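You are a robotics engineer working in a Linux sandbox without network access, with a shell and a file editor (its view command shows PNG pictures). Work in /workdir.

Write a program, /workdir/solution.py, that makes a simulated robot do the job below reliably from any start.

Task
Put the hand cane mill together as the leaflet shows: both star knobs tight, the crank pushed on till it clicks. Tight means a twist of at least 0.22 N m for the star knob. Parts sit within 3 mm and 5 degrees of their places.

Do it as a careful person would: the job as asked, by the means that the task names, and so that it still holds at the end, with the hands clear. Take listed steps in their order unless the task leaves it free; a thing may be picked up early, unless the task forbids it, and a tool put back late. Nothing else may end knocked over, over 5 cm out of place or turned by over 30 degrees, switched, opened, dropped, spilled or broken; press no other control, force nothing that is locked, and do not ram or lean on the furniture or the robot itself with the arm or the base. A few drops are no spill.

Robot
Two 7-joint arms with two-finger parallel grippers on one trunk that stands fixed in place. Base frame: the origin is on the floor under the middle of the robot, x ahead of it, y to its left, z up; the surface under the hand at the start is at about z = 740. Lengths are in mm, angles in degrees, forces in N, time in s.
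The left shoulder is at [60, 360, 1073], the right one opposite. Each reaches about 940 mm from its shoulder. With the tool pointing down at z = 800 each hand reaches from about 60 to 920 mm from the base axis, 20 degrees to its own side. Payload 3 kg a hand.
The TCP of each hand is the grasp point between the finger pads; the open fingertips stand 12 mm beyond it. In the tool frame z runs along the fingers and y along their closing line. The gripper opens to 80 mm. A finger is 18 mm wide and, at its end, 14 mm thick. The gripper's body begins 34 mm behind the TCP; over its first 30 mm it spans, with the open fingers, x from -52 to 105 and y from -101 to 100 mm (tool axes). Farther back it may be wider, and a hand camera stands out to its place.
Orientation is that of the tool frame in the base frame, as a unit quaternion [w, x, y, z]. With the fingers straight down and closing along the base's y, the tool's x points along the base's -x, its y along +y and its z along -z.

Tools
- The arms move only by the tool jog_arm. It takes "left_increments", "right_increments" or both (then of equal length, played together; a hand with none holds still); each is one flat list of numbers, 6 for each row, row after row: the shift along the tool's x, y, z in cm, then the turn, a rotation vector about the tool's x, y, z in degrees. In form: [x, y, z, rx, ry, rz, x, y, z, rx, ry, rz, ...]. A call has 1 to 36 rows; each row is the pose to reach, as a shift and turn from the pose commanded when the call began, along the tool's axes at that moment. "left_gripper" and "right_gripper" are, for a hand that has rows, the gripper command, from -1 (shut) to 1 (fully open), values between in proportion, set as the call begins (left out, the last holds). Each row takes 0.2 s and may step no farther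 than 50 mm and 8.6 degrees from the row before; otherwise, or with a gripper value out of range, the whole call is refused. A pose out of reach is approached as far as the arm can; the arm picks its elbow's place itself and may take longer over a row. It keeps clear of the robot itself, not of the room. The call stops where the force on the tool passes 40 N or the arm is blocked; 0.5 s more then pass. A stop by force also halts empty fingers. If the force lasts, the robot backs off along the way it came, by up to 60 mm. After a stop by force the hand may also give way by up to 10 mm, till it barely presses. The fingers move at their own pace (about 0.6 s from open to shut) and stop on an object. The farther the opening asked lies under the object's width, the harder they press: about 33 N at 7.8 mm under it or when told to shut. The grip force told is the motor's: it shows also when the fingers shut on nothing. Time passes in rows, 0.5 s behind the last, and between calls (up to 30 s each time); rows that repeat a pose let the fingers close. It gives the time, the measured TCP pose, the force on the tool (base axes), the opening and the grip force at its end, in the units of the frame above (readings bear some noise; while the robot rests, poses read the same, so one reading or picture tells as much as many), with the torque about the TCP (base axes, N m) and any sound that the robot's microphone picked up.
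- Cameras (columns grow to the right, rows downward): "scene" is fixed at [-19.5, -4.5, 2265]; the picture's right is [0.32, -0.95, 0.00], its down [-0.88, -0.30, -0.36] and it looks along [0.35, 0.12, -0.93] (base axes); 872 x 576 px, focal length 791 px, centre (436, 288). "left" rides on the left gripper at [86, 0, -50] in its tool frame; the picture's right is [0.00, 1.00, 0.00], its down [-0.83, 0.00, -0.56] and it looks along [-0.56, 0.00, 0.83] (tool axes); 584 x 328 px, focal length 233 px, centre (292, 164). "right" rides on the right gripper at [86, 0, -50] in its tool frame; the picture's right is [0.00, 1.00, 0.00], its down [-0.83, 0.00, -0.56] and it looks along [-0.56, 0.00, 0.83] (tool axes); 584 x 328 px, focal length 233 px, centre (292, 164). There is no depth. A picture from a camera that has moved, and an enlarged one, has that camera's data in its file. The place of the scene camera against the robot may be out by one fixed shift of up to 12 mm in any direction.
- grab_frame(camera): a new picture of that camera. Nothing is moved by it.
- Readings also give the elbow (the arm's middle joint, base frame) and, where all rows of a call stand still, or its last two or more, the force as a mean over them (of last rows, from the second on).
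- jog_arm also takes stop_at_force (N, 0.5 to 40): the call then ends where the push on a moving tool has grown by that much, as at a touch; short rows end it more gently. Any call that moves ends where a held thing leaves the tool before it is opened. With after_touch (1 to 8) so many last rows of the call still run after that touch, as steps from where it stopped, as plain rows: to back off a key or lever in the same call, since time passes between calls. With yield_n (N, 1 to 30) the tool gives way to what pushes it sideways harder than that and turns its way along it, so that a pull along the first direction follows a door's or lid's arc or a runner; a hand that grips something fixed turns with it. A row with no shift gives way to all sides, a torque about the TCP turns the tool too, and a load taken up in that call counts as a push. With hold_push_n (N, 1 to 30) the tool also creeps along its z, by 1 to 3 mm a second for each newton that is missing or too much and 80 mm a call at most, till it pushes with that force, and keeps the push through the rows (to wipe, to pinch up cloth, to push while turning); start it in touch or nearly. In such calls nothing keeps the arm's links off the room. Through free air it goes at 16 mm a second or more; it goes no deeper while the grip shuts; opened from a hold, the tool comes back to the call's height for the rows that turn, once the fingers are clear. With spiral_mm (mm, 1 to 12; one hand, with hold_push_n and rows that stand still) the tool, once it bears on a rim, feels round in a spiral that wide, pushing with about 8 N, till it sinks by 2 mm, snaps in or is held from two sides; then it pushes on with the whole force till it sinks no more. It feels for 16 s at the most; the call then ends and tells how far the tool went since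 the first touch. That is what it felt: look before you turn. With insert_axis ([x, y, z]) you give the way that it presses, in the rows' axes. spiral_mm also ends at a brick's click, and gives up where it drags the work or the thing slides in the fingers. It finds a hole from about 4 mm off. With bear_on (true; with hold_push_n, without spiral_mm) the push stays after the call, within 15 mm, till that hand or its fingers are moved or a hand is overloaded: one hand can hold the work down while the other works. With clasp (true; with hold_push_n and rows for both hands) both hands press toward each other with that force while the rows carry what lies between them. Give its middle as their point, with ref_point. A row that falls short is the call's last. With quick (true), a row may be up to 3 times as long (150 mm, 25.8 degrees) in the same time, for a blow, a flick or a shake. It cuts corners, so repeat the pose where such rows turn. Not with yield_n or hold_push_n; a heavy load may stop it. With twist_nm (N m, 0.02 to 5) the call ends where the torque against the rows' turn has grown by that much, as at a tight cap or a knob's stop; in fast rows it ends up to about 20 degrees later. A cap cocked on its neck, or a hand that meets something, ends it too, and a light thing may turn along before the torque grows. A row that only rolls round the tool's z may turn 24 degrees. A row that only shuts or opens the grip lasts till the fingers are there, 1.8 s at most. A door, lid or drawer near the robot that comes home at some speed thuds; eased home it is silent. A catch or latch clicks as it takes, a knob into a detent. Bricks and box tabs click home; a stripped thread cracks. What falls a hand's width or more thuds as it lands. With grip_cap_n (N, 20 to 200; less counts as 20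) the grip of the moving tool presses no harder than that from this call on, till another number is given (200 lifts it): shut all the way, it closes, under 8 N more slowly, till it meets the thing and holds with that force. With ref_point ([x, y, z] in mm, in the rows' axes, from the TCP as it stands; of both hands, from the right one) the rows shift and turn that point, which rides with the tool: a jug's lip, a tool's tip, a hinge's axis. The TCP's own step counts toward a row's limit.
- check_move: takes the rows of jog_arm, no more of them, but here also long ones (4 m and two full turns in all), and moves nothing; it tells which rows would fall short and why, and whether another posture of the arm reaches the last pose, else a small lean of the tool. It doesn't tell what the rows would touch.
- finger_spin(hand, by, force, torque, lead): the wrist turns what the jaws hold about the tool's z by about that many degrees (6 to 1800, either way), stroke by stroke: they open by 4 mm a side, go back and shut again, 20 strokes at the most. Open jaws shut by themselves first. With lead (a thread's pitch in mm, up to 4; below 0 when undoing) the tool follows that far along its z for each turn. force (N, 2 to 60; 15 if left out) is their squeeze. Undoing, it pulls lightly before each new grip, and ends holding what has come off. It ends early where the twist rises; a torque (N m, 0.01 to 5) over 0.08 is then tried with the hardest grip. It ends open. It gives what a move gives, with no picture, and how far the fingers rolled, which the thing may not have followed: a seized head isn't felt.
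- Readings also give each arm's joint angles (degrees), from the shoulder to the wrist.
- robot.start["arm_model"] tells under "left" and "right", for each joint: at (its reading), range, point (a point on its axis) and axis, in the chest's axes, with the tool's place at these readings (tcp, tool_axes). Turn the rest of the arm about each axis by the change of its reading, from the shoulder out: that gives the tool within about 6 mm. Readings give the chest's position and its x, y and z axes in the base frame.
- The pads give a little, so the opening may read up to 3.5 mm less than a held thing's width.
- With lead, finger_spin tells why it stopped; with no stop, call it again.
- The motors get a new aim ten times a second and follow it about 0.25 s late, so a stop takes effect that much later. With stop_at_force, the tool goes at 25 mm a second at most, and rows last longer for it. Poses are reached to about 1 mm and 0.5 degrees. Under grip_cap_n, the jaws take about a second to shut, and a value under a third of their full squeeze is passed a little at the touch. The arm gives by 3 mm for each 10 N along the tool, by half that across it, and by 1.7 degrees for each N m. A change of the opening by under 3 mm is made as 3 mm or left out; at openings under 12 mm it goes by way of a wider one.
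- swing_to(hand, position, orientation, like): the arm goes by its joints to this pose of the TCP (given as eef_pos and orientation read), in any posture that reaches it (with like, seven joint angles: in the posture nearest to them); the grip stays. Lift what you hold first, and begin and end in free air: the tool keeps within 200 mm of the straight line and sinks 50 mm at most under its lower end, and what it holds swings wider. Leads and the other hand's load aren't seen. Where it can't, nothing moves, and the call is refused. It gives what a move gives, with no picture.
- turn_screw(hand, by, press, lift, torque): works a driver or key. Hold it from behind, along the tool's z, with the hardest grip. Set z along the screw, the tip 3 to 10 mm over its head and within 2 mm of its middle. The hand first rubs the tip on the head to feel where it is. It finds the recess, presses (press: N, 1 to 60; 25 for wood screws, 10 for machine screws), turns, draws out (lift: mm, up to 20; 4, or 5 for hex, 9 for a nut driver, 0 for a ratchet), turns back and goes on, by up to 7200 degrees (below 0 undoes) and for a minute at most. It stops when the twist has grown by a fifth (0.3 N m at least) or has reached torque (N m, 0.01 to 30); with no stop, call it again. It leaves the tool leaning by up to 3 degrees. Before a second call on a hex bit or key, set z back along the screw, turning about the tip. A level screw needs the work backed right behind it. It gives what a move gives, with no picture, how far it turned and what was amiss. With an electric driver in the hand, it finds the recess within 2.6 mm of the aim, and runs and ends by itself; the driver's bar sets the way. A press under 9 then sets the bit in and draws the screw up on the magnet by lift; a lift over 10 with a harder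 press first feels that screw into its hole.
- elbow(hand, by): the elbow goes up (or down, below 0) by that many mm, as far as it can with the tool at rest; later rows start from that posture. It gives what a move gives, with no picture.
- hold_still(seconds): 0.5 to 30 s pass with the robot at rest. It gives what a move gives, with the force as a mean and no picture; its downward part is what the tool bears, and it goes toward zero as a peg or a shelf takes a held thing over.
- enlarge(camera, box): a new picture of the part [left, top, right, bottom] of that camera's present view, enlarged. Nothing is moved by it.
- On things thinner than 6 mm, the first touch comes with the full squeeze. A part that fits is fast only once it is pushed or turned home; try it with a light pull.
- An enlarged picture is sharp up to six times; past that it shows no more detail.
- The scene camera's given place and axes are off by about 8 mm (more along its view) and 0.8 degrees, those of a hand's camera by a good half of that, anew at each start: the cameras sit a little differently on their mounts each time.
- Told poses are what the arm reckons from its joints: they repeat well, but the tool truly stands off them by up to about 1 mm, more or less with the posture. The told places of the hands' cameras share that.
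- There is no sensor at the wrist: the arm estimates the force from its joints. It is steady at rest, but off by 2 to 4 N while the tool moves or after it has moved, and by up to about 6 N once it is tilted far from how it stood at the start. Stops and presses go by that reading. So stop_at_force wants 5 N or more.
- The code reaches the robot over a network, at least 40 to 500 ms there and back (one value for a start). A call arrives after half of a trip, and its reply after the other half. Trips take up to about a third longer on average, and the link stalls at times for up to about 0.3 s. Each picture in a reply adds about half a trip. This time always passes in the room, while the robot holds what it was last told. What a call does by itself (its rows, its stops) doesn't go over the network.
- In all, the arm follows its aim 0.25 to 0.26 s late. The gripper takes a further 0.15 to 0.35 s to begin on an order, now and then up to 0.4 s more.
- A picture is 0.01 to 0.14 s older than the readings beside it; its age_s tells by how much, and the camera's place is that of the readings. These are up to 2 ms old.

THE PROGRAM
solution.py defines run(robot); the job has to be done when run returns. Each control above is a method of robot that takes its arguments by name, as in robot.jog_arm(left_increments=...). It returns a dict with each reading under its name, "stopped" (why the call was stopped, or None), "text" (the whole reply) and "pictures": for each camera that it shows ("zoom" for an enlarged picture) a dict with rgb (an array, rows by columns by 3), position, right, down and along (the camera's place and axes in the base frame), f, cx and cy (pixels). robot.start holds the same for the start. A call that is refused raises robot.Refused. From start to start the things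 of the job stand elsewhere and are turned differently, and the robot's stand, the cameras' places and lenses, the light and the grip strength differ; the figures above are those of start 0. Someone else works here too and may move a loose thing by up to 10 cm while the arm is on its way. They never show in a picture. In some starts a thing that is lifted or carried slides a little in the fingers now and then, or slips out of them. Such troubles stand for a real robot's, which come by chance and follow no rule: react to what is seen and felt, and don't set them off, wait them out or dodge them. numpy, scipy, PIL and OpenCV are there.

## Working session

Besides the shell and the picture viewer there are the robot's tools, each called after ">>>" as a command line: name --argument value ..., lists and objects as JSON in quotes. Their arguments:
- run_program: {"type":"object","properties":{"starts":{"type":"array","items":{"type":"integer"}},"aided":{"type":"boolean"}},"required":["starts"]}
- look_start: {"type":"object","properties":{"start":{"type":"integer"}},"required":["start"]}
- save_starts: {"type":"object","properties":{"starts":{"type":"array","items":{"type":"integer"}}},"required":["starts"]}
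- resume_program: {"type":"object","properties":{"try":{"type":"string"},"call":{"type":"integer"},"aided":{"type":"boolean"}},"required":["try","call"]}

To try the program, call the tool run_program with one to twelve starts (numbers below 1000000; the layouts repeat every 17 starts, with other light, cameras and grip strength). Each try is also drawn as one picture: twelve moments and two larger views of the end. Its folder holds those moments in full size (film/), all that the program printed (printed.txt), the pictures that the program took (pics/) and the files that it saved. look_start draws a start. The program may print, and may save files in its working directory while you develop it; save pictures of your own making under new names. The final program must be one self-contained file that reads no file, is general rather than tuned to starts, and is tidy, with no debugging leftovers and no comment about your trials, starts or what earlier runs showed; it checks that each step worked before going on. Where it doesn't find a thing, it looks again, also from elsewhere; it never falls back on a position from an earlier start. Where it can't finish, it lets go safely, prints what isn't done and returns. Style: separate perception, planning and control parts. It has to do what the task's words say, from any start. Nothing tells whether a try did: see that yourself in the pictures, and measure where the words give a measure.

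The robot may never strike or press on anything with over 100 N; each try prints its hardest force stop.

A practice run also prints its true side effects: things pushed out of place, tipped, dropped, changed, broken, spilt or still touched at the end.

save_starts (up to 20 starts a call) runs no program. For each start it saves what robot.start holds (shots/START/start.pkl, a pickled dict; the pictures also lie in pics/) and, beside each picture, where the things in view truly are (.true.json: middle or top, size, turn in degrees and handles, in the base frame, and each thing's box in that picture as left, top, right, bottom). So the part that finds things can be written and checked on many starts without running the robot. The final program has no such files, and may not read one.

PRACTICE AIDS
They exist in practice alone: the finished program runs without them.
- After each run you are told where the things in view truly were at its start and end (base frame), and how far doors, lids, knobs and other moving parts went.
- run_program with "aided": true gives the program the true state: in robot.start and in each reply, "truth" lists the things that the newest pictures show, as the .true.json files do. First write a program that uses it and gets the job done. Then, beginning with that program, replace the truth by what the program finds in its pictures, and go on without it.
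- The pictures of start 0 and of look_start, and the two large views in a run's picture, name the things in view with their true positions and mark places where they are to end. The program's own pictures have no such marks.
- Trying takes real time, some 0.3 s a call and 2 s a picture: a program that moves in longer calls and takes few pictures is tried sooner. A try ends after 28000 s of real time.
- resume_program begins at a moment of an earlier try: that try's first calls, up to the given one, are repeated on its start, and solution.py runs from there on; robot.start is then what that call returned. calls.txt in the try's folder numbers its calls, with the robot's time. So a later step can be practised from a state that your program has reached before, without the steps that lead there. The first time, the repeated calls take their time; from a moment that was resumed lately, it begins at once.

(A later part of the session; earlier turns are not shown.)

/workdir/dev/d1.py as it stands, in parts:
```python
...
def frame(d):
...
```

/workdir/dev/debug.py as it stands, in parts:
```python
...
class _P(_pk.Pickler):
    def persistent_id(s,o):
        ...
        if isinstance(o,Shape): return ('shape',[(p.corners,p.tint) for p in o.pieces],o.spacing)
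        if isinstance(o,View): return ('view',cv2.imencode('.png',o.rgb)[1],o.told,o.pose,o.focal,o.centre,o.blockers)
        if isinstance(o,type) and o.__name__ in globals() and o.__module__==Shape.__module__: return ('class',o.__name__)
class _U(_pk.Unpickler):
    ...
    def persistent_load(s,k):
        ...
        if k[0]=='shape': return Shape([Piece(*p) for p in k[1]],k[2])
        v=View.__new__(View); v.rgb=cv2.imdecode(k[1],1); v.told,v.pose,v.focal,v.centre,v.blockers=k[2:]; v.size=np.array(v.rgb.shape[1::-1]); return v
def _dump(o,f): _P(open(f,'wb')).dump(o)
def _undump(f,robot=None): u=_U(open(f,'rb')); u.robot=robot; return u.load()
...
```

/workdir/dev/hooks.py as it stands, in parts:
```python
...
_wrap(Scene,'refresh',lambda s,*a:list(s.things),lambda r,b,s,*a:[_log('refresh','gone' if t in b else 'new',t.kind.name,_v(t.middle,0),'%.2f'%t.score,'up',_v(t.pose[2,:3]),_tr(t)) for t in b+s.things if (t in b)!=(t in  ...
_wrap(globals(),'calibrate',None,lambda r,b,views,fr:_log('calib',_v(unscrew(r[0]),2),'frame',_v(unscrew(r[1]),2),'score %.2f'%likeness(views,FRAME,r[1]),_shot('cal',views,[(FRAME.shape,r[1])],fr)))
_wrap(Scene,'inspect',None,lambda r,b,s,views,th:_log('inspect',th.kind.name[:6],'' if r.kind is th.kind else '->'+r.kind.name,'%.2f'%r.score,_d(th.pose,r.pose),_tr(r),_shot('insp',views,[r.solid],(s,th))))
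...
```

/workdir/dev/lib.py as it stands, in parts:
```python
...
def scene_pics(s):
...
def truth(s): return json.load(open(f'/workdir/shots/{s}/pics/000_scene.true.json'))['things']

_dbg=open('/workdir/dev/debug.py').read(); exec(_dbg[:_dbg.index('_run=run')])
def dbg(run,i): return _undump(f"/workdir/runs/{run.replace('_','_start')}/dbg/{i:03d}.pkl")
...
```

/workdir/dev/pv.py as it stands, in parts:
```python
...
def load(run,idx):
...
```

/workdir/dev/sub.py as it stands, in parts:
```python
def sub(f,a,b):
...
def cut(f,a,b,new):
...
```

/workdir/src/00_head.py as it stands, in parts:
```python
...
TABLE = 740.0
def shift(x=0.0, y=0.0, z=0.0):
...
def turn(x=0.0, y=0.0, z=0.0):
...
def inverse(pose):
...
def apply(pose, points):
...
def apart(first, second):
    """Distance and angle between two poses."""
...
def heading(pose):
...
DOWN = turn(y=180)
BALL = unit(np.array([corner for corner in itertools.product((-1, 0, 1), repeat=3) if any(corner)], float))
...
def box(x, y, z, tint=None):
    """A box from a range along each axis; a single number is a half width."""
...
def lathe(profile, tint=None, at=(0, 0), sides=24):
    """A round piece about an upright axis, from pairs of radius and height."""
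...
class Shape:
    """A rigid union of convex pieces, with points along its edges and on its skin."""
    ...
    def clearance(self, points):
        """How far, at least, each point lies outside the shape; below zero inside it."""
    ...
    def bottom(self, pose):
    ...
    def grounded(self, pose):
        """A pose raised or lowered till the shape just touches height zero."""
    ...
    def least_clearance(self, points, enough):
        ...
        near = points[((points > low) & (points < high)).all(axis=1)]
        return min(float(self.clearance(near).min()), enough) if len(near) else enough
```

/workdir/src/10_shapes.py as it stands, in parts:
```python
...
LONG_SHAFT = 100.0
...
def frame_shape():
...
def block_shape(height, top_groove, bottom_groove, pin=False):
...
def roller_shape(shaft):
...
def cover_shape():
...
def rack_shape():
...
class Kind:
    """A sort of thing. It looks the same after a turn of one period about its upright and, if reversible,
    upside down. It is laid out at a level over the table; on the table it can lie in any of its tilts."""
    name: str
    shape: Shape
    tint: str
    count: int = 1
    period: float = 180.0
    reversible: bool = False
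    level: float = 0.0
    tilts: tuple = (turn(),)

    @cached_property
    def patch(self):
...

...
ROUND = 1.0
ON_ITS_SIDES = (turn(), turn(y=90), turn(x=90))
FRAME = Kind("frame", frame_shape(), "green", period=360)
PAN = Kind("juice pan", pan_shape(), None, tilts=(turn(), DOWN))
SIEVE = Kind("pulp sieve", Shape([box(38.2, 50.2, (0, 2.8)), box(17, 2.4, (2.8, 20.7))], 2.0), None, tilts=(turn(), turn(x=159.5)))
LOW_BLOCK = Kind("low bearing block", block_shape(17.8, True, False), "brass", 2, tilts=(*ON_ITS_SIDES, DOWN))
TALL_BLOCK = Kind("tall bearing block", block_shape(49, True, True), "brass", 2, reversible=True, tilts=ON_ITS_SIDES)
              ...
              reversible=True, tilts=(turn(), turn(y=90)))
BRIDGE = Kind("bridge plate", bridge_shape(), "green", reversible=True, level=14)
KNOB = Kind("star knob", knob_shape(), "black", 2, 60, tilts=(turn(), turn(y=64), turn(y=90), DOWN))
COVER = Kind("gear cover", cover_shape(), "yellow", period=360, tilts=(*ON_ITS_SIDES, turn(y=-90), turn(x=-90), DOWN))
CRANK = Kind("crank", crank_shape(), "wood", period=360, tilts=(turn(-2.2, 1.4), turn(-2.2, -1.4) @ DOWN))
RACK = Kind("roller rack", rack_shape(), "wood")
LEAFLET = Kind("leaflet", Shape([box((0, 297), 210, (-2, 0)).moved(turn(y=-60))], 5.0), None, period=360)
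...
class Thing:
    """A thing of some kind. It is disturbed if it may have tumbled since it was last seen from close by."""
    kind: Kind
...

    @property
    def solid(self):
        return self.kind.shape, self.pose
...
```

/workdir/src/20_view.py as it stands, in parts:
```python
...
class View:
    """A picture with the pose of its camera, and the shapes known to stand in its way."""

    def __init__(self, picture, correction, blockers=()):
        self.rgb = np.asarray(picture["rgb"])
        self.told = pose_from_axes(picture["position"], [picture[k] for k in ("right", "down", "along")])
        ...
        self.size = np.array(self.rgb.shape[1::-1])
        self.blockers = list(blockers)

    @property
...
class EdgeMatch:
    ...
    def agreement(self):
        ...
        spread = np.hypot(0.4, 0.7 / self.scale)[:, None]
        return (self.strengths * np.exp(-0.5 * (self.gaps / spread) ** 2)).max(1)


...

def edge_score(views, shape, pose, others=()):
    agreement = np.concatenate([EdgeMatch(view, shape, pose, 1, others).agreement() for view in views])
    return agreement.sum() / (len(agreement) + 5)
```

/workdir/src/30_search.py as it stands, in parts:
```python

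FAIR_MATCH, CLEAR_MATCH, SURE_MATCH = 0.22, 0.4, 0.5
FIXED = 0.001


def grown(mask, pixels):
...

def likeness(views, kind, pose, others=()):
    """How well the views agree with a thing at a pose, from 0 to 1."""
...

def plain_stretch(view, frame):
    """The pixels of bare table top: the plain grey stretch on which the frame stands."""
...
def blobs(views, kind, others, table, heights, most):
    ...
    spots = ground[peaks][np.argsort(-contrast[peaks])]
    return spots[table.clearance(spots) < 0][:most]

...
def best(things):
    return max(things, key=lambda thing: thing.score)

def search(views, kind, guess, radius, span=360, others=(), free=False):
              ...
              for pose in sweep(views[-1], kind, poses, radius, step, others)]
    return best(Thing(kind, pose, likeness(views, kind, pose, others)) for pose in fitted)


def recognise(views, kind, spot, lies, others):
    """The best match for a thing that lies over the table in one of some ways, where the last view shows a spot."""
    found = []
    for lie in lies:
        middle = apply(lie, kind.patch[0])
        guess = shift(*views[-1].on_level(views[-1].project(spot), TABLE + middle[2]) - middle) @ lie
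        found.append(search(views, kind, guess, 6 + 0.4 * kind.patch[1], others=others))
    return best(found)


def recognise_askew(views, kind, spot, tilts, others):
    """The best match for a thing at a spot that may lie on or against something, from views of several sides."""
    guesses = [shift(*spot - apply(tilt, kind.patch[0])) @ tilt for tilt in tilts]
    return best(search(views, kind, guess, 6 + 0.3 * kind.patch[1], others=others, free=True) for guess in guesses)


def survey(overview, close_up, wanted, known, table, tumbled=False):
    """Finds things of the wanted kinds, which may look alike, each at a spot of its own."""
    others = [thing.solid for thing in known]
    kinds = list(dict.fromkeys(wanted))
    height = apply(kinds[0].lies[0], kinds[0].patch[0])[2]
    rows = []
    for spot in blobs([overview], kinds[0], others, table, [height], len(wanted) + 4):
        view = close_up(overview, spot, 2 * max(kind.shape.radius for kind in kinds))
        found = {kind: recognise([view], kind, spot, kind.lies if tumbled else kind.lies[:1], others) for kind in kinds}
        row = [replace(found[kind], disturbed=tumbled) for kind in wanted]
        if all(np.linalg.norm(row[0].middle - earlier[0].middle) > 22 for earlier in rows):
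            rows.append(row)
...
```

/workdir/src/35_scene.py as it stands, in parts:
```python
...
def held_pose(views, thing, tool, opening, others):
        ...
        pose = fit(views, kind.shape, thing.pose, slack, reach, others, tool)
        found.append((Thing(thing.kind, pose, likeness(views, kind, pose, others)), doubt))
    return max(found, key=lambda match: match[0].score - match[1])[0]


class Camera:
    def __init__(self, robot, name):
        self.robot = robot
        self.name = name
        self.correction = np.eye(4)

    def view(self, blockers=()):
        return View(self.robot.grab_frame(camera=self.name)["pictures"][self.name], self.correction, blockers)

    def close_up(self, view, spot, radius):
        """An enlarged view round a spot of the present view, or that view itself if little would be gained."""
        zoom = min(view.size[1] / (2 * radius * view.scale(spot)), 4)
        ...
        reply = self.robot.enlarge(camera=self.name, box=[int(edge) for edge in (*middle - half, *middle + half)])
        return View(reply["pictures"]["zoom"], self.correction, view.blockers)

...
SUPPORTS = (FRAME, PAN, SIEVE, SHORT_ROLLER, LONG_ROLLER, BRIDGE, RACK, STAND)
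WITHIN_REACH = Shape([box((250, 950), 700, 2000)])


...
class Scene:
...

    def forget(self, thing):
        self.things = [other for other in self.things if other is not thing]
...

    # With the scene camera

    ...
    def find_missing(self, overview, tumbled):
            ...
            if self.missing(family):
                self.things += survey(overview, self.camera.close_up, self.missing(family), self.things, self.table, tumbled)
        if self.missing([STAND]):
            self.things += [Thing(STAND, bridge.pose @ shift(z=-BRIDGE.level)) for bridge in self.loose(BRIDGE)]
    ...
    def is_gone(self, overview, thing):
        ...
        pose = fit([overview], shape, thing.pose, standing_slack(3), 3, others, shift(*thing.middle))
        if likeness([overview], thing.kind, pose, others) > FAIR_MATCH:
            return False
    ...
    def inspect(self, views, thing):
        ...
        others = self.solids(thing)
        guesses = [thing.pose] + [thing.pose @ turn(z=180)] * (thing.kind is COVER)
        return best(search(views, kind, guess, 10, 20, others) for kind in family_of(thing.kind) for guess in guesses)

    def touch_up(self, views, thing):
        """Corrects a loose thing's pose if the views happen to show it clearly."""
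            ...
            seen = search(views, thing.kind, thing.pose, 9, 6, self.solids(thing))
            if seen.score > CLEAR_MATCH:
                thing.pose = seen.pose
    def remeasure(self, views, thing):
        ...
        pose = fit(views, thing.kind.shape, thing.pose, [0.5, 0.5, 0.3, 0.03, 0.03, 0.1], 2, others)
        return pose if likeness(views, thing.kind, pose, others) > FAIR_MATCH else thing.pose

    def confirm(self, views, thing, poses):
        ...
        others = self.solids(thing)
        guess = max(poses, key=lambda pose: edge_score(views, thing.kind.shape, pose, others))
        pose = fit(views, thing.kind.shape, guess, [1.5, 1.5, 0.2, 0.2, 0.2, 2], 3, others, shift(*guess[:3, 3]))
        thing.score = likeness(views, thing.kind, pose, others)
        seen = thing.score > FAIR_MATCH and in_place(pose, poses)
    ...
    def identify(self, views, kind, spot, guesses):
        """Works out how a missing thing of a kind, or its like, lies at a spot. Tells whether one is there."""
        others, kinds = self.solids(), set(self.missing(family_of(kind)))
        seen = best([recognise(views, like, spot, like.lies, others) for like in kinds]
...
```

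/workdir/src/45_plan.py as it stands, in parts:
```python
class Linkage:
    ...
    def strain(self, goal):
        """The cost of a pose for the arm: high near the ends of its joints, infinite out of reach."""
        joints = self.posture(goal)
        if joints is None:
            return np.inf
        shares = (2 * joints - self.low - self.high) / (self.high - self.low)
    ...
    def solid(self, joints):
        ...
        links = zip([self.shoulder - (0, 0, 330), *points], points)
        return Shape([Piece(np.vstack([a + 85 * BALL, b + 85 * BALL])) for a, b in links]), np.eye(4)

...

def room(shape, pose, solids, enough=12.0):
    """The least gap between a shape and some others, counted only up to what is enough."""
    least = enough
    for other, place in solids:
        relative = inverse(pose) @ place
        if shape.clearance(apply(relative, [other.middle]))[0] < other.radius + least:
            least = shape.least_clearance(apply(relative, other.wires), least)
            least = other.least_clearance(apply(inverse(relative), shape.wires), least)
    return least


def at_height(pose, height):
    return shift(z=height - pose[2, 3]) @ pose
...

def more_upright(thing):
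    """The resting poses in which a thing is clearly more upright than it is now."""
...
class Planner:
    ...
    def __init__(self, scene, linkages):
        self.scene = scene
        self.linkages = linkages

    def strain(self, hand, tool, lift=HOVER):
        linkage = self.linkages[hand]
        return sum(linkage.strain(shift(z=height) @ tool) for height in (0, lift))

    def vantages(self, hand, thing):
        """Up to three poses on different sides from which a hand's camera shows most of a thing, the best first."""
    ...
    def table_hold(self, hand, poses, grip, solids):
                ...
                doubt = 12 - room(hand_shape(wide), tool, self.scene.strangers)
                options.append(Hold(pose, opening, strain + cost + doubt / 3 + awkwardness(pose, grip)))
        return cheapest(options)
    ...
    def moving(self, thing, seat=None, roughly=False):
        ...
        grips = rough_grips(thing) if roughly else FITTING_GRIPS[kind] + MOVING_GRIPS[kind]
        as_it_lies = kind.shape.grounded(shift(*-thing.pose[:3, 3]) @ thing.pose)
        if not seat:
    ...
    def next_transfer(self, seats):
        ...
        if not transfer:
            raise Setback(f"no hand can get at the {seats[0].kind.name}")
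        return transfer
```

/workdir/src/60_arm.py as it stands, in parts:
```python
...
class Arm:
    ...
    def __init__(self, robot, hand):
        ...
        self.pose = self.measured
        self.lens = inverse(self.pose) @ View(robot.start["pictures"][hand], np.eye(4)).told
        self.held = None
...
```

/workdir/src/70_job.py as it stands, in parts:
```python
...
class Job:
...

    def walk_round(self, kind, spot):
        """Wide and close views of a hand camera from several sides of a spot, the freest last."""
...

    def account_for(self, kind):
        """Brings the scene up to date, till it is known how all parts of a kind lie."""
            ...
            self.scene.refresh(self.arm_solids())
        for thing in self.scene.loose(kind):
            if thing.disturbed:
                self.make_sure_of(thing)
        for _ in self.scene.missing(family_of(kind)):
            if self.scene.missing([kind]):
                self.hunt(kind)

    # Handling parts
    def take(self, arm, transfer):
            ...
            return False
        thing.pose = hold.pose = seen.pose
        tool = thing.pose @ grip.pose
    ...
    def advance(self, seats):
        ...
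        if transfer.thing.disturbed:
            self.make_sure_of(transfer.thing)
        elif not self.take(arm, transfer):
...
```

```bash
cd /workdir && grep -h "^stock" runs/024_start*/log.txt | cut -c1-170; for d in runs/024_start*; do echo $d $(grep -h "^calib" $d/log.txt | grep -o "score [0-9.]*"); done; grep -h "^identify" runs/024_start*/log.txt | grep True | cut -c1-170 | head -40; cat dev/s1.py dev/p1.py
```

```text
stock fram44 gear44 brid62 leaf73 rubb72 rubb74 star60 star59 shor43 long35 roll50 low 63 tall61 pinn55 tall64 low 62 pinn60 cran61 pulp63 juic66 brid0 strangers [('[911 
stock fram63 gear76 brid70 leaf70 rubb72 rubb78 star66 star60 shor48 long43 roll56 tall66 tall75 pinn71 low 73 pinn75 low 76 cran66 pulp79 juic74 brid0 strangers [('[880 
stock fram60 gear70 brid77 leaf62 rubb80 rubb79 star72 star69 shor57 long42 roll57 low 59 pinn63 low 67 tall70 pinn67 tall62 cran62 pulp66 juic67 brid0 strangers [('[902 
stock fram41 gear40 brid58 leaf68 rubb75 rubb74 star59 star70 shor32 roll28 tall65 pinn65 tall62 low 67 low 67 pinn69 cran66 pulp55 juic60 brid0 strangers [('[926 560]', 
stock fram58 gear76 brid80 leaf51 rubb71 rubb74 star73 star74 shor43 long39 roll60 tall64 tall76 pinn66 low 64 pinn71 low 66 cran62 pulp63 juic57 brid0 strangers [('[789 
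stock fram51 gear56 brid77 leaf45 rubb71 rubb77 star67 star87 shor29 long26 roll52 pinn64 tall60 low 61 tall68 low 63 pinn67 cran55 pulp62 juic64 brid0 strangers [('[1005
stock fram42 gear40 brid58 leaf68 rubb74 rubb69 star76 star64 shor46 long35 roll53 tall67 tall61 pinn62 low 64 low 61 pinn62 cran56 pulp66 juic55 brid0 strangers [('[846 
stock fram42 gear56 brid59 leaf69 rubb62 rubb68 star76 star63 long32 shor45 roll47 tall58 low 60 tall54 pinn61 pinn72 low 58 cran52 pulp56 juic65 brid0 strangers [('[897 
runs/024_start0 score 0.43 score 0.63
runs/024_start10 score 0.63 score 0.66
runs/024_start12 score 0.65 score 0.63
runs/024_start13 score 0.62 score 0.63
runs/024_start14 score 0.56 score 0.64
runs/024_start15 score 0.60 score 0.58
runs/024_start16 score 0.62 score 0.63
runs/024_start3 score 0.60 score 0.45
identify pulp s [696 687 742] True pulp s 0.46 [700 691 728] up [-0.01 -0.01 -1.00] truth-est [-0.8 -0.0 21.9] tilt 0 <8>
identify long r [643 549 776] True long r 0.32 [686 468 776] up [-0.00 -0.00 1.00] truth-est [-0.6 1.8 0.2] tilt 90 <38>
identify pinned [629 513 748] True pinned 0.26 [628 507 746] up [-0.21 0.74 -0.64] truth-est [18.2 -482.3 9.3] tilt 0 <58>
identify pinned [600 -309 755] True pinned 0.76 [599 -305 750] up [-0.78 -0.00 -0.63] truth-est [0.4 -0.0 1.5] tilt 129 <60>
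identify pinned [718 424 754] True pinned 0.32 [718 427 746] up [-0.07 1.00 0.02] truth-est [-72.3 -402.3 8.6] tilt 0 <63>
identify pinned [600 -309 755] True pinned 0.75 [599 -305 750] up [-0.77 -0.00 -0.63] truth-est [0.4 0.0 1.7] tilt 129 <65>
identify pinned [718 431 748] True pinned 0.35 [715 427 741] up [0.82 0.57 -0.10] truth-est [-68.9 -402.4 13.7] tilt 0 <69>
identify pinned [544 -88 753] True pinned 0.76 [541 -90 751] up [-1.00 0.00 -0.01] truth-est [0.1 -0.2 0.6] tilt 90 <72>
identify tall b [498 -126 766] True tall b 0.65 [499 -127 764] up [-0.00 0.00 1.00] truth-est [0.1 -0.4 -0.5] tilt 0 <23>
identify long r [442 596 874] True long r 0.52 [451 508 759] up [0.11 0.03 0.99] truth-est [-0.0 1.6 2.5] tilt 91 <44>
identify pinned [451 -18 750] True pinned 0.73 [452 -19 754] up [0.01 -0.00 1.00] truth-est [-0.1 -0.8 1.4] tilt 0 <49>
identify pinned [728 8 748] True pinned 0.42 [715 12 740] up [0.09 -0.00 -1.00] truth-est [1.3 -182.4 15.3] tilt 0 <53>
identify pinned [890 120 748] True pinned 0.28 [877 113 753] up [-0.69 0.01 0.72] truth-est [-99.8 -65.9 2.3] tilt 0 <44>
identify pinned [751 190 748] True pinned 0.37 [743 204 742] up [-0.72 -0.20 0.66] truth-est [34.2 -156.8 12.9] tilt 0 <62>
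identify pulp s [548 455 742] True pulp s 0.62 [547 455 750] up [0.00 0.00 1.00] truth-est [-0.8 0.4 -0.3] tilt 0 <8>
identify pinned [596 252 832] True pinned 0.27 [628 211 759] up [0.00 1.00 -0.00] truth-est [-128.2 -162.8 -4.0] tilt 0 <41>
identify pulp s [472 576 742] True pulp s 0.57 [478 577 749] up [0.00 -0.02 1.00] truth-est [-0.3 0.1 1.5] tilt 0 <10>
identify pinned [692 170 748] True pinned 0.25 [706 178 751] up [0.69 -0.00 0.73] truth-est [-271.4 -14.2 4.3] tilt 0 <44>
identify pinned [720 -172 750] True pinned 0.72 [721 -176 754] up [0.00 -0.00 1.00] truth-est [-0.1 0.7 1.3] tilt 0 <48>
identify pinned [731 176 748] True pinned 0.25 [742 180 737] up [0.59 -0.10 -0.80] truth-est [-186.7 -69.7 139.0] tilt 0 <59>
identify pinned [299 268 750] True pinned 0.72 [300 270 754] up [0.00 -0.00 1.00] truth-est [-0.4 0.3 1.4] tilt 0 <61>
identify pinned [728 180 748] True pinned 0.31 [738 170 741] up [-0.07 -0.08 0.99] truth-est [-182.6 -60.4 134.7] tilt 0 <77>
identify pinned [458 161 750] True pinned 0.64 [458 160 753] up [0.00 0.00 1.00] truth-est [0.1 -0.5 2.0] tilt 0 <35>
identify pinned [675 48 748] True pinned 0.30 [688 53 737] up [-0.79 -0.01 -0.61] truth-est [-127.3 -14.8 17.5] tilt 0 <43>
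identify pinned [458 161 750] True pinned 0.64 [458 160 753] up [0.00 0.00 1.00] truth-est [0.2 -0.3 1.7] tilt 0 <47>
identify pinned [360 32 750] True pinned 0.67 [359 30 753] up [0.00 -0.00 1.00] truth-est [0.0 -0.3 1.6] tilt 0 <49>
identify star k [571 100 757] True star k 0.38 [572 99 754] up [0.00 0.00 1.00] truth-est [0.1 0.0 -0.0] tilt 0 <57>
from lib import *
def fake_scene(s):
    P=scene_pics(s); big=np.zeros((1728,2620,3),np.uint8)
    for p in P[1:]:
        x,y=int(1308-p['cx']),int(864-p['cy']); big[y:y+576,x:x+872]=p['rgb']
    ov=View(P[0],np.eye(4))
    def close_up(spot,radius):
        if radius*ov.scale(spot)*3>400: return ov
        u,v=(ov.project(spot)+.5)*3; x=int(np.clip(u-436,0,2616-872)); y=int(np.clip(v-288,0,1728-576))
        return View({**P[1],'rgb':big[y:y+576,x:x+872],'cx':1308-x,'cy':864-y},np.eye(4))
    return ov,close_up
if __name__=='__main__':
  ims=[]
  for s in map(int,sys.argv[1:]):
    ov,cu=fake_scene(s); known=[]; T=truth(s); tab=Shape([box((300,900),600,2000)]); worst=[]
    for fam in [[FRAME],[COVER],[BRIDGE],[LEAFLET],[JUG],[BUFFER],[KNOB],[LONG_ROLLER,SHORT_ROLLER],[RACK],[PINNED_BLOCK,LOW_BLOCK,TALL_BLOCK],[CRANK],[SIEVE],[PAN],[BOWL]]:
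        t=time.time()
        f=survey(ov,cu,[k for k in fam for _ in range(k.count)],known,tab); known+=f
        if fam[0] is FRAME: tab=table_top(ov,f[0])
        if len(f)<sum(k.count for k in fam): print(s,'MISSING',fam[0].name)
        for th in f:
            c=[x for x in T if x['name']==th.kind.name]; e=''
            if c:
                x=min(c,key=lambda x:np.linalg.norm(x['centre']-th.middle)); p=th.kind.period; a=(heading(th.pose)-x['yaw']+p/2)%p-p/2; e=f"!!{(th.middle-x['centre']).round(0)} {a:.0f}" if abs(a)>3 or np.linalg.norm(th.middle-x['centre'])>38 else ''
            worst.append(f"{th.kind.name.split()[0][:5]} {th.score*100:.0f}{e}")
    print(s,' '.join(worst))
    ims.append(draw(ov,[t.solid for t in known],1)); cv2.polylines(ims[-1],[ov.project(tab.corners[:len(tab.corners)//2]+[0,0,1000]).astype(np.int32)],True,(0,255,255))
    pickle.dump([(t.kind.name,t.pose) for t in known],open(f'dev/lay{s}.pkl','wb'))
  mont(f'view/s{sys.argv[1]}.jpg',ims,3,.72)
from lib import *
KINDS={k.name:k for k in globals().values() if isinstance(k,Kind)}
def layout(s):
    sc=Scene(None)
    for n,p in pickle.load(open(f'dev/lay{s}.pkl','rb')):
        if n in KINDS and n!='bridge stand': sc.things.append(Thing(KINDS[n],p,loose=n not in('frame','leaflet','roller rack')))
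    sc.frame=sc.things[0]; sc.things.append(Thing(STAND,sc.loose(BRIDGE)[0].pose@shift(z=-14),loose=False))
    sc.table=Shape([box((-320,500),(-670,615),2000).moved(sc.frame.pose)])
    return sc
st=pickle.load(open('shots/0/start.pkl','rb')); L={h:Linkage(st,h) for h in('left','right')}
if __name__=='__main__':
  for s in map(int,sys.argv[1:]):
    sc=layout(s); out=[]; t0=time.time()
    for step in LEAFLET_STEPS:
        seats=list(step); n=0
        while seats:
            n+=1
            try: p=Planner(sc,L).next_transfer(seats); assert n<7
            except (Setback,AssertionError) as e:
                out.append(seats[0].kind.name.upper()+'!!'); th=sc.loose(seats[0].kind)[0]; th.pose=sc.frame.pose@seats.pop().pose; th.loose=False; continue
            nm=p.thing.kind.name[:3]
            out.append(f"{p.hand[0]}{p.take.cost:.0f}" if p.seat else f"[{nm.upper()}:{p.hand[0]}{p.take.cost:.0f} w{p.grip.width} t{lean(p.take.pose@p.grip.pose):.0f}]")
            p.thing.pose=p.leave.pose
            if p.seat: p.thing.loose=False; seats.remove(p.seat)
    print(s,' '.join(out),'%.0fs'%(time.time()-t0))
```

```bash
cd /workdir && cp -r src dev/src_v2 && cat dev/sub.py && cat > /tmp/e1.py <<'EOF'
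from sub import *
# room moves to geometry
room_src='''def room(shape, pose, solids, enough=12.0):
    """The least gap between a shape and some others, counted only up to what is enough."""
    least = enough
    for other, place in solids:
        relative = inverse(pose) @ place
        if shape.clearance(apply(relative, [other.middle]))[0] < other.radius + least:
            least = shape.least_clearance(apply(relative, other.wires), least)
            least = other.least_clearance(apply(inverse(relative), shape.wires), least)
    return least


'''
sub('45',room_src,'')
sub('00','''if len(near) else enough

''','''if len(near) else enough


'''+room_src.rstrip('\n')+'\n')
# kinds
sub('10','''on the table it can lie in any of its tilts."""
    name: str
    shape: Shape
    tint: str
''','''on the table it can lie in any of its tilts.
    A match found by searching has to beat the score that chance can give its outline."""
    name: str
    shape: Shape
    tint: str
''')
sub('10','''    tilts: tuple = (turn(),)
''','''    tilts: tuple = (turn(),)
    chance: float = 0.3
''')
cut('10','LOW_BLOCK = Kind','BRIDGE = Kind','''LOW_BLOCK = Kind("low bearing block", block_shape(17.8, True, False), "brass", 2, tilts=(*ON_ITS_SIDES, DOWN), chance=0.4)
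TALL_BLOCK = replace(LOW_BLOCK, name="tall bearing block", shape=block_shape(49, True, True), reversible=True, tilts=ON_ITS_SIDES)
PINNED_BLOCK = replace(LOW_BLOCK, name="pinned bearing block", shape=block_shape(17.8, False, True, pin=True),
                       tilts=(*ON_ITS_SIDES, turn(y=130), turn(x=143)))
SHORT_ROLLER = Kind("short roller", roller_shape(74), "black", period=360, level=35.8, tilts=(turn(x=1.7),), chance=0.22)
LONG_ROLLER = replace(SHORT_ROLLER, name="long roller", shape=roller_shape(LONG_SHAFT))
BUFFER = Kind("rubber buffer", Shape([lathe([(9.6, 0), (11, 2), (11, 14), (9.6, 16)], "red")], 1.0), "red", 2, ROUND,
              reversible=True, tilts=(turn(), turn(y=90)))
''')
sub('10','FRAME = Kind("frame", frame_shape(), "green", period=360)','FRAME = Kind("frame", frame_shape(), "green", period=360, chance=0.22)')
sub('10','RACK = Kind("roller rack", rack_shape(), "wood")','RACK = Kind("roller rack", rack_shape(), "wood", chance=0.22)')
sub('10','''COVER = Kind("gear cover", cover_shape(), "yellow", period=360, tilts=(*ON_ITS_SIDES, turn(y=-90), turn(x=-90), DOWN))''',
'''COVER = Kind("gear cover", cover_shape(), "yellow", period=360, tilts=(*ON_ITS_SIDES, turn(y=-90), turn(x=-90), DOWN),
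             chance=0.25)''')
cut('10','    """A thing of some kind. It is disturbed','    @property\n    def solid','''    """A thing of some kind. Its score tells how well it matched the pictures, and its evidence also how much
    of them it explained. A doubtful thing has to be looked at from several sides before it is taken."""
    kind: Kind
    pose: np.ndarray
    score: float = 0.0
    evidence: float = 0.0
    loose: bool = True
    doubtful: bool = False

    @property
    def convinces(self):
        return self.score > self.kind.chance

''')
# views
sub('20','''    """A picture with the pose of its camera, and the shapes known to stand in its way."""

    def __init__(self, picture, correction, blockers=()):
''','''    """A picture with the pose and the clarity of its camera, and the shapes known to stand in its way."""
    clarity = 1.0

    def __init__(self, picture, correction, blockers=()):
''')
sub('20','''        return (self.strengths * np.exp(-0.5 * (self.gaps / spread) ** 2)).max(1)
''','''        return (self.strengths * np.exp(-0.5 * (self.gaps / spread) ** 2)).max(1) / self.view.clarity
''')
sub('20','''

def edge_score(views, shape, pose, others=()):
    agreement = np.concatenate([EdgeMatch(view, shape, pose, 1, others).agreement() for view in views])
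    return agreement.sum() / (len(agreement) + 5)

''','')
sub('30','FAIR_MATCH, CLEAR_MATCH, SURE_MATCH = 0.22, 0.4, 0.5','FAIR_MATCH, CLEAR_MATCH = 0.22, 0.5')
cut('30','def likeness','def plain_stretch','''def match(views, kind, pose, others=()):
    """A thing at a pose, rated by how well the views agree with it."""
    agreement = np.concatenate([EdgeMatch(view, kind.shape, pose, 1, others).agreement() for view in views])
    score = agreement.sum() / (len(agreement) + 5)
    if kind.tint:
        score *= ramp(np.mean([tint_score(view, kind, pose, others) for view in views]), -0.3, 0.9)
    return Thing(kind, pose, score, len(agreement) * score ** 1.7)


''')
sub('30','return spots[table.clearance(spots) < 0][:most]','return spots[(table.clearance(spots) < -12) & (WITHIN_REACH.clearance(spots) < 0)][:most]')
sub('30','FIXED = 0.001\n','FIXED = 0.001\nWITHIN_REACH = Shape([box((150, 950), 850, 2000)])\n')
sub('35','WITHIN_REACH = Shape([box((250, 950), 700, 2000)])\n','HARD_TO_TELL = (SHORT_ROLLER, COVER)\n')
sub('30','key=lambda thing: thing.score','key=lambda thing: thing.evidence')
sub('30','return best(Thing(kind, pose, likeness(views, kind, pose, others)) for pose in fitted)','return best(match(views, kind, pose, others) for pose in fitted)')
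cut('30','def recognise(','def survey','''def recognise(views, kind, spot, lies, others):
    """Matches for a thing that lies over the table in each of some ways, where the last view shows a spot."""
    for lie in lies:
        middle = apply(lie, kind.patch[0])
        guess = shift(*views[-1].on_level(views[-1].project(spot), TABLE + middle[2]) - middle) @ lie
        yield search(views, kind, guess, 6 + 0.4 * kind.patch[1], others=others)


def recognise_askew(views, kind, spot, others):
    """Matches for a thing at a spot that may lie on or against something, from views of several sides."""
    for tilt in (*kind.rests, *map(tipped, BALL)):
        guess = shift(*spot - apply(tilt, kind.patch[0])) @ tilt
        yield search(views, kind, guess, 6 + 0.3 * kind.patch[1], others=others, free=True)


def reconsider(views, seen, kinds, others):
    """A match, unless the views clearly favour one of its likes at the same place or itself turned round."""
    middle = seen.kind.shape.middle
    turned = [seen.pose @ shift(*middle) @ turn(*half_turn) @ shift(*-middle) for half_turn in 180 * np.eye(3)]
    rival = best([match(views, kind, seen.pose, others) for kind in kinds]
                 + [match(views, seen.kind, pose, others) for pose in turned])
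    return rival if rival.evidence > 1.08 * seen.evidence else seen


''')
cut('30','    for spot in blobs([overview]','        if all(np.linalg','''    for spot in blobs([overview], kinds[0], others, table, [height], len(wanted) + 10):
        view = close_up(overview, spot, 2 * max(kind.shape.radius for kind in kinds))
        found = {kind: best(recognise([view], kind, spot, kind.lies if tumbled else kind.lies[:1], others)) for kind in kinds}
        row = [replace(found[kind]) for kind in wanted]
''')
s=open('src/30_search.py').read(); i=s.index('        if all(np.linalg.norm(row[0]')
open('src/30_search.py','w').write(s[:i]+'''        if best(row).convinces and all(np.linalg.norm(row[0].spot - earlier[0].spot) > 22 for earlier in rows):
            rows.append(row)
        if sum(best(row).score > 1.3 * kinds[0].chance for row in rows) >= len(wanted):
            break
    if not rows:
        return []
    pairs = linear_sum_assignment([[np.log1p(thing.evidence) for thing in row] for row in rows], maximize=True)
    return [rows[i][j] for i, j in zip(*pairs)]
''')
# scene
sub('35','found.append((Thing(thing.kind, pose, likeness(views, kind, pose, others)), doubt))\n    return max(found, key=lambda match: match[0].score - match[1])[0]',
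 'found.append((match(views, kind, pose, others), doubt))\n    return max(found, key=lambda entry: entry[0].score - entry[1])[0]')
cut('35','class Camera','    def close_up','''class Camera:
    def __init__(self, robot, name):
        self.robot = robot
        self.name = name
        self.correction = np.eye(4)
        self.clarity = 1.0

    def view(self, blockers=()):
        return View(self.robot.grab_frame(camera=self.name)["pictures"][self.name], self.correction, self.clarity, blockers)

''')
sub('35','self.correction, view.blockers)','self.correction, self.clarity, view.blockers)')
sub('20','''    clarity = 1.0

    def __init__(self, picture, correction, blockers=()):
''','''
    def __init__(self, picture, correction=shift(), clarity=1.0, blockers=()):
''')
sub('20','''        self.blockers = list(blockers)
''','''        self.clarity = clarity
        self.blockers = list(blockers)
''')
sub('60','View(robot.start["pictures"][hand], np.eye(4)).told','View(robot.start["pictures"][hand]).told')
cut('35','    def forget','    # With the scene','''    def likes(self, kind):
        """The kinds that may be taken for one, as far as any of them are still to be fitted."""
        return [like for like in family_of(kind) if self.loose(like) or self.missing([like])]

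    def forget(self, thing):
        self.things = [other for other in self.things if other is not thing]
        if not thing.doubtful:
            self.last_seen[thing.kind] = thing.spot

    def note(self, thing):
        """Adds a thing seen from close by. If it is one too many, the others of its kind have to be found anew."""
        if not self.missing([thing.kind]):
            for other in self.loose(thing.kind):
                self.forget(other)
        self.things.append(thing)

    def has_room_for(self, thing):
        fixed = [other.solid for other in self.things if not other.loose and other.kind is not RACK]
        return thing.kind.shape.bottom(thing.pose) > TABLE - 4 and room(*thing.solid, fixed, 0) > -4

''')
sub('35','''                self.things += survey(overview, self.camera.close_up, self.missing(family), self.things, self.table, tumbled)
''','''                found = survey(overview, self.camera.close_up, self.missing(family), self.things, self.table, tumbled)
                self.things += [replace(thing, doubtful=tumbled or thing.kind in HARD_TO_TELL) for thing in found]
''')
sub('35','if likeness([overview], thing.kind, pose, others) > FAIR_MATCH:','if match([overview], thing.kind, pose, others).score > FAIR_MATCH:')
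cut('35','        guesses = [thing.pose] +','    def touch_up','''        return reconsider(views, search(views, thing.kind, thing.pose, 10, 20, others), self.likes(thing.kind), others)

''')
sub('35','if seen.score > CLEAR_MATCH:','if seen.score > 1.2 * thing.kind.chance:')
sub('35','likeness(views, thing.kind, pose, others) > FAIR_MATCH else','match(views, thing.kind, pose, others).score > FAIR_MATCH else')
sub('35','guess = max(poses, key=lambda pose: edge_score(views, thing.kind.shape, pose, others))','guess = best(match(views, thing.kind, pose, others) for pose in poses).pose')
sub('35','thing.score = likeness(views, thing.kind, pose, others)','thing.score = match(views, thing.kind, pose, others).score')
s=open('src/35_scene.py').read(); i=s.index('        others, kinds = self.solids(), set(')
open('src/35_scene.py','w').write(s[:i]+'''        others, kinds = self.solids(), self.likes(kind)

        def likeliest(*groups):
            return best([Thing(kind, shift(*spot)), *filter(self.has_room_for, itertools.chain(*groups))])

        seen = likeliest(*(recognise(views, like, spot, like.lies, others) for like in kinds),
                         (search(views, kind, guess, 5, 20, others) for guess in guesses))
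        askew = likeliest([search(views, seen.kind, seen.pose, 0, 0, others, free=True)])
        if max(seen.score, askew.score) < 1.4 * kind.chance:
            askew = likeliest([askew], recognise_askew(views, kind, spot, others))
        seen = reconsider(views, askew if askew.score > seen.score + 0.07 else seen, kinds, others)
        if seen.convinces:
            self.note(seen)
        return seen.convinces
''')
sub('30','FAIR_MATCH, CLEAR_MATCH = 0.22, 0.5','FAIR_MATCH, SHARP_MATCH = 0.22, 0.6')
EOF
dev/py /tmp/e1.py; grep -n "disturbed\|likeness\|CLEAR_MATCH\|SURE_MATCH\|edge_score" src/*.py dev/hooks.py | cut -c1-150; grep -n "for match in\|match in zip\|match\." src/*.py | cut -c1-140
```

```text
def sub(f,a,b):
    import glob
    f=glob.glob(f'/workdir/src/{f}*')[0] if f[0].isdigit() else f
    s=open(f).read(); assert s.count(a)==1,(f,s.count(a),a); open(f,'w').write(s.replace(a,b,1))
def cut(f,a,b,new):
    "replace from the start of a up to (not including) b"
    import glob
    f=glob.glob(f'/workdir/src/{f}*')[0] if f[0].isdigit() else f
    s=open(f).read(); assert s.count(a)==1,(f,s.count(a),a); i=s.index(a); j=s.index(b,i+len(a)) if b else len(s); open(f,'w').write(s[:i]+new+s[j:])
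src/70_job.py:68:        if likeness(views, FRAME, pose) < FAIR_MATCH:
src/70_job.py:113:            if thing.disturbed:
src/70_job.py:128:        if seen.score < max(FAIR_MATCH, min(0.6 * thing.score, CLEAR_MATCH)):
src/70_job.py:167:        thing.disturbed = not seen or hold.pose[2, 2] < 0.999 or not in_place(thing.pose, [hold.pose])
src/70_job.py:268:        if transfer.thing.disturbed:
dev/hooks.py:11:_wrap(globals(),'calibrate',None,lambda r,b,views,fr:_log('calib',_v(unscrew(r[0]),2),'frame',_v(unscrew(r[1]),2),'score %.2f'%likenes
src/20_view.py:218:            gap, weight = match.vote(lever @ step, spread)
src/20_view.py:237:        levers = [match.levers(axes) for match in matches]
```

```bash
cd /workdir && sed -i -E 's/([ (\[])match\((views|\[overview\])/\1rated(\2/g' src/30_search.py src/35_scene.py && sed -i 's/disturbed/doubtful/' src/70_job.py && sed -i 's/likeness(views,FRAME,r\[1\])/rated(views,FRAME,r[1]).score/' dev/hooks.py && cat > /tmp/e2.py <<'EOF'
from sub import *
sub('dev/debug.py',"o.told,o.pose,o.focal,o.centre,o.blockers)","o.told,o.pose,o.focal,o.centre,o.blockers,o.clarity)")
sub('dev/debug.py',"v.told,v.pose,v.focal,v.centre,v.blockers=k[2:];","v.told,v.pose,v.focal,v.centre,v.blockers,v.clarity=(*k[2:],1.0)[:6];")
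sub('70','''        if likeness(views, FRAME, pose) < FAIR_MATCH:
            return False
        arm.camera.correction = correction
        self.scene.align(pose)
        return True
''','''        seen = rated(views, FRAME, pose)
        if seen.convinces:
            arm.camera.correction = correction
            arm.camera.clarity = np.clip(arm.camera.clarity * seen.score / SHARP_MATCH, 0.6, 1)
            self.scene.align(pose)
        return seen.convinces
''')
cut('70','    def walk_round','    def account_for','''    def walk_round(self, thing):
        """Wide and close views of a hand camera from several sides of where a thing may be, the freest last."""
        arms = sorted(self.arms.values(), key=lambda arm: arm.linkage.bearing(thing.pose)[1] / arm.camera.clarity ** 2)
        arm, poses = max(((arm, self.planner.vantages(arm.hand, thing)) for arm in arms), key=lambda pair: len(pair[1]))
        looks = []
        for pose in reversed(poses):
            with suppress(Setback):
                self.travel(arm, pose, 80)
                looks.append(arm.look(thing.middle, thing.kind.shape.radius + 25))
        return [look[0] for look in looks], [look[-1] for look in looks]

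    def examine(self, thing):
        """Works out how a part lies, given about where it is. Tells whether it is there."""
        homes = [seat.homes(self.scene)[0] for seat in self.open_seats() if seat.kind is thing.kind]
        guesses = [thing.pose, *(home for home in homes if apart(home, thing.pose)[0] < 40)]
        _, views = self.walk_round(thing)
        self.scene.forget(thing)
        return bool(views) and self.scene.identify(views, thing.kind, thing.spot, guesses)

    def hunt(self, kind):
        """Looks for a missing part with the hand cameras, first where it was last and then all over the table."""
        def supposed(spot):
            return Thing(kind, shift(*spot - kind.patch[0]), doubtful=True)

        last = self.scene.last_seen.get(kind, self.scene.frame.middle)[:2]
        grid = itertools.product((450, 720), (-450, -150, 150, 450))
        for place in [last, *sorted(grid, key=lambda point: np.linalg.norm(point - last))]:
            views, _ = self.walk_round(supposed(np.r_[place, TABLE + 20]))
            if views and any(self.examine(supposed(spot)) for spot in self.scene.leads(views, kind)):
                return
        raise Setback(f"a {kind.name} is nowhere to be seen")

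''')
sub('70','''        for thing in self.scene.loose(kind):
            if thing.doubtful:
                self.make_sure_of(thing)
''','''        for thing in self.scene.loose(kind):
            if thing.doubtful:
                self.examine(thing)
        if self.scene.missing([kind]):
            self.park_both()
            self.scene.refresh(self.arm_solids())
''')
sub('70','            self.make_sure_of(transfer.thing)','            self.examine(transfer.thing)')
cut('70','        if seen.score < max(FAIR_MATCH','        thing.pose = hold.pose = seen.pose','''        if not (seen.convinces or seen.score > FAIR_MATCH and in_place(seen.pose, [thing.pose])):
            raise Mislaid(thing, "is no longer as it was")
        if seen.kind is not thing.kind or apart(seen.pose, thing.pose)[1] > 45:
            self.examine(thing)
            return False
''')
sub('45','a + 85 * BALL, b + 85 * BALL','a + 115 * BALL, b + 115 * BALL')
sub('45','''        """The cost of a pose for the arm: high near the ends of its joints, infinite out of reach."""
        joints = self.posture(goal)
        if joints is None:
''','''        """The cost of a pose for the arm: high near the ends of its joints, infinite out of reach or at the trunk."""
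        joints = self.posture(goal)
        if joints is None or min(self.bearing(pose)[1] for pose in (goal, np.diag([1, -1, 1, 1]) @ goal)) < 270:
''')
sub('45','''def more_upright(thing):''','''def nearest_rest(thing):
    return max(thing.kind.rests, key=lambda rest: max(twin[2, :3] @ rest[2, :3] for twin in thing.kind.twins(thing.pose)))


def more_upright(thing):''')
sub('45','as_it_lies = kind.shape.grounded(shift(*-thing.pose[:3, 3]) @ thing.pose)','as_it_lies = kind.shape.grounded(shift(*-thing.pose[:3, 3]) @ thing.pose) if roughly else nearest_rest(thing)')
EOF
dev/py /tmp/e2.py; W=200 dev/lg.sh 024_0 | tail -40
```

```text
stock fram44 gear44 brid62 leaf73 rubb72 rubb74 star60 star59 shor43 long35 roll50 low 63 tall61 pinn55 tall64 low 62 pinn60 cran61 pulp63 juic66 brid0 strangers [('[911 632]', 128), ('[701 261]', 136
calib [1.35 0.81 -5.33 -0.30 0.40 -0.03] frame [549.94 203.98 739.49 0.00 0.00 -3.16] score 0.43 <1>
calib [3.12 0.33 6.49 -0.25 0.55 0.20] frame [549.80 203.51 739.28 -0.00 0.01 -3.15] score 0.63 <2>
==== STEP 0 juice pan call 49 t 67.4
PLAN juice pan right seat from [356 91] to [550 204 749] cost 2+0 w 2.5 lean 0
inspect juice   0.58 [0.9 0.8 -0.0 0.0 -0.0 -0.7] truth-est [-0.4 0.1 0.9] tilt 0 <3>
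held juice  0.54 [-0.1 0.2 0.1 -0.2 -0.5 -0.0] truth-est [0.2 -1.6 0.8] tilt 0 <4>
held juice  0.59 [-0.2 0.1 -0.2 -0.4 0.3 0.2] truth-est [-0.3 -1.4 0.4] tilt 1 <5>
confirm juice  True 0.66 vis 0.74 [-1.5 -1.4 0.0 0.0 -0.0 0.3] truth-est [-0.1 1.1 1.0] tilt 0 <6>
==== STEP 1 pulp sieve call 73 t 106.3
PLAN pulp sieve left seat from [696 687] to [551 202 761] cost 2+0 w 4.8 lean 0
inspect pulp s  0.37 [-1.6 4.8 0.0 0.0 0.0 -0.2] truth-est [-0.3 0.0 0.4] tilt 0 <7>
!! SETBACK the pulp sieve is no longer as it was
refresh new pulp sieve [696 687 750] 0.62 up [-0.0 0.0 1.0] truth-est [3.5 4.1 -0.3] tilt 0
identify pulp s [696 687 742] True pulp s 0.46 [700 691 728] up [-0.01 -0.01 -1.00] truth-est [-0.8 -0.0 21.9] tilt 0 <8>
!! SETBACK no hand can get at the pulp sieve
!! SETBACK no hand can get at the pulp sieve
!! SETBACK no hand can get at the pulp sieve
!! SETBACK no hand can get at the pulp sieve
!! SETBACK no hand can get at the pulp sieve
!! SETBACK no hand can get at the pulp sieve
!! SETBACK no hand can get at the pulp sieve
!! SETBACK no hand can get at the pulp sieve
!! SETBACK no hand can get at the pulp sieve
!! SETBACK no hand can get at the pulp sieve
!! SETBACK no hand can get at the pulp sieve
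!! SETBACK no hand can get at the pulp sieve
!! SETBACK no hand can get at the pulp sieve
!! SETBACK no hand can get at the pulp sieve
!! SETBACK no hand can get at the pulp sieve
!! SETBACK no hand can get at the pulp sieve
!! SETBACK no hand can get at the pulp sieve
!! SETBACK no hand can get at the pulp sieve
!! SETBACK no hand can get at the pulp sieve
```

```bash
cd /workdir && cat > /tmp/e3.py <<'EOF'
from sub import *
sub('45','''            raise Setback(f"no hand can get at the {seats[0].kind.name}")
        return transfer''','''            raise Mislaid(pair[0], "lies where no hand can get at it")
        self.tried.append((transfer.hand, transfer.take.pose @ transfer.grip.pose))
        return transfer''')
sub('45','''        self.linkages = linkages

''','''        self.linkages = linkages
        self.tried = []

''')
sub('45','''    def vantages(self''','''    def staleness(self, hand, tool):
        """The cost of reaching again for a place from which no part has come away for good."""
        count = sum(other == hand and in_place(tool, [earlier]) for other, earlier in self.tried[-12:])
        return 2 * count if count < 4 else np.inf

    def vantages(self''')
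sub('45','''                options.append(Hold(pose, opening, strain + cost + doubt / 3 + awkwardness(pose, grip)))''',
'''                cost += strain + doubt / 3 + awkwardness(pose, grip) + self.staleness(hand, tool)
                options.append(Hold(pose, opening, cost))''')
EOF
dev/py /tmp/e3.py; cat > dev/s1.py <<'EOF'
from lib import *
class FakeCam:
    def __init__(c,s):
        c.P=P=scene_pics(s); c.big=np.zeros((1728,2620,3),np.uint8); c.n=0
        for p in P[1:]:
            x,y=int(1308-p['cx']),int(864-p['cy']); c.big[y:y+576,x:x+872]=p['rgb']
    def view(c,b=()): return View(c.P[0],blockers=b)
    def close_up(c,ov,spot,radius):
        c.n+=1
        if radius*ov.scale(spot)*3>400: return ov
        u,v=(ov.project(spot)+.5)*3; x=int(np.clip(u-436,0,2616-872)); y=int(np.clip(v-288,0,1728-576))
        return View({**c.P[1],'rgb':c.big[y:y+576,x:x+872],'cx':1308-x,'cy':864-y})
if __name__=='__main__':
  st=pickle.load(open('shots/0/start.pkl','rb'))
  class R: start=st
  arms=[]
  for h in('left','right'):
    a=Arm(R,h); arms+=[a.linkage.solid(a.linkage.posture(a.rest)),(hand_shape(80),a.rest)]
  for s in map(int,sys.argv[1:]):
    sc=Scene(None); sc.camera=FakeCam(s); T=truth(s); t=time.time(); sc.take_stock(arms); out=[]
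    for th in sc.things:
        c=[x for x in T if x['name']==th.kind.name]; e=''
        if c:
            x=min(c,key=lambda x:np.linalg.norm(x['centre']-th.middle)); p=th.kind.period; a=(heading(th.pose)-x['yaw']+p/2)%p-p/2
            if abs(a)>3 or np.linalg.norm(th.middle-x['centre'])>38: out.append(f"{th.kind.name} {th.score:.2f} {(th.middle-x['centre']).round(0)} {a:.0f}")
    print(s,'missing',[k.name for f in FAMILIES for k in sc.missing(f)],out,'zooms',sc.camera.n,'%.0fs'%(time.time()-t),flush=True)
    sc.camera=None; _undump.__globals__['_dump'](sc,f'dev/scene{s}.pkl')
EOF
sed -i 's/^from lib import \*/from lib import *; from lib import _undump/' dev/s1.py; (dev/py dev/s1.py 0 1 2 3 4 5 > /tmp/a.txt 2>&1 & dev/py dev/s1.py 6 7 8 9 10 11 > /tmp/b.txt 2>&1; wait); cat /tmp/a.txt /tmp/b.txt
```

```text
0 missing [] [] zooms 22 9s
1 missing [] [] zooms 21 9s
2 missing [] ['gear cover 0.66 [-12.  19.   0.] 179'] zooms 21 8s
3 missing [] [] zooms 21 8s
4 missing [] ['gear cover 0.57 [-30. -17.   0.] -180'] zooms 23 9s
5 missing [] [] zooms 21 8s
6 missing [] [] zooms 22 8s
7 missing [] [] zooms 21 8s
8 missing [] [] zooms 21 8s
9 missing [] [] zooms 20 7s
10 missing [] [] zooms 22 8s
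11 missing [] [] zooms 20 7s
```

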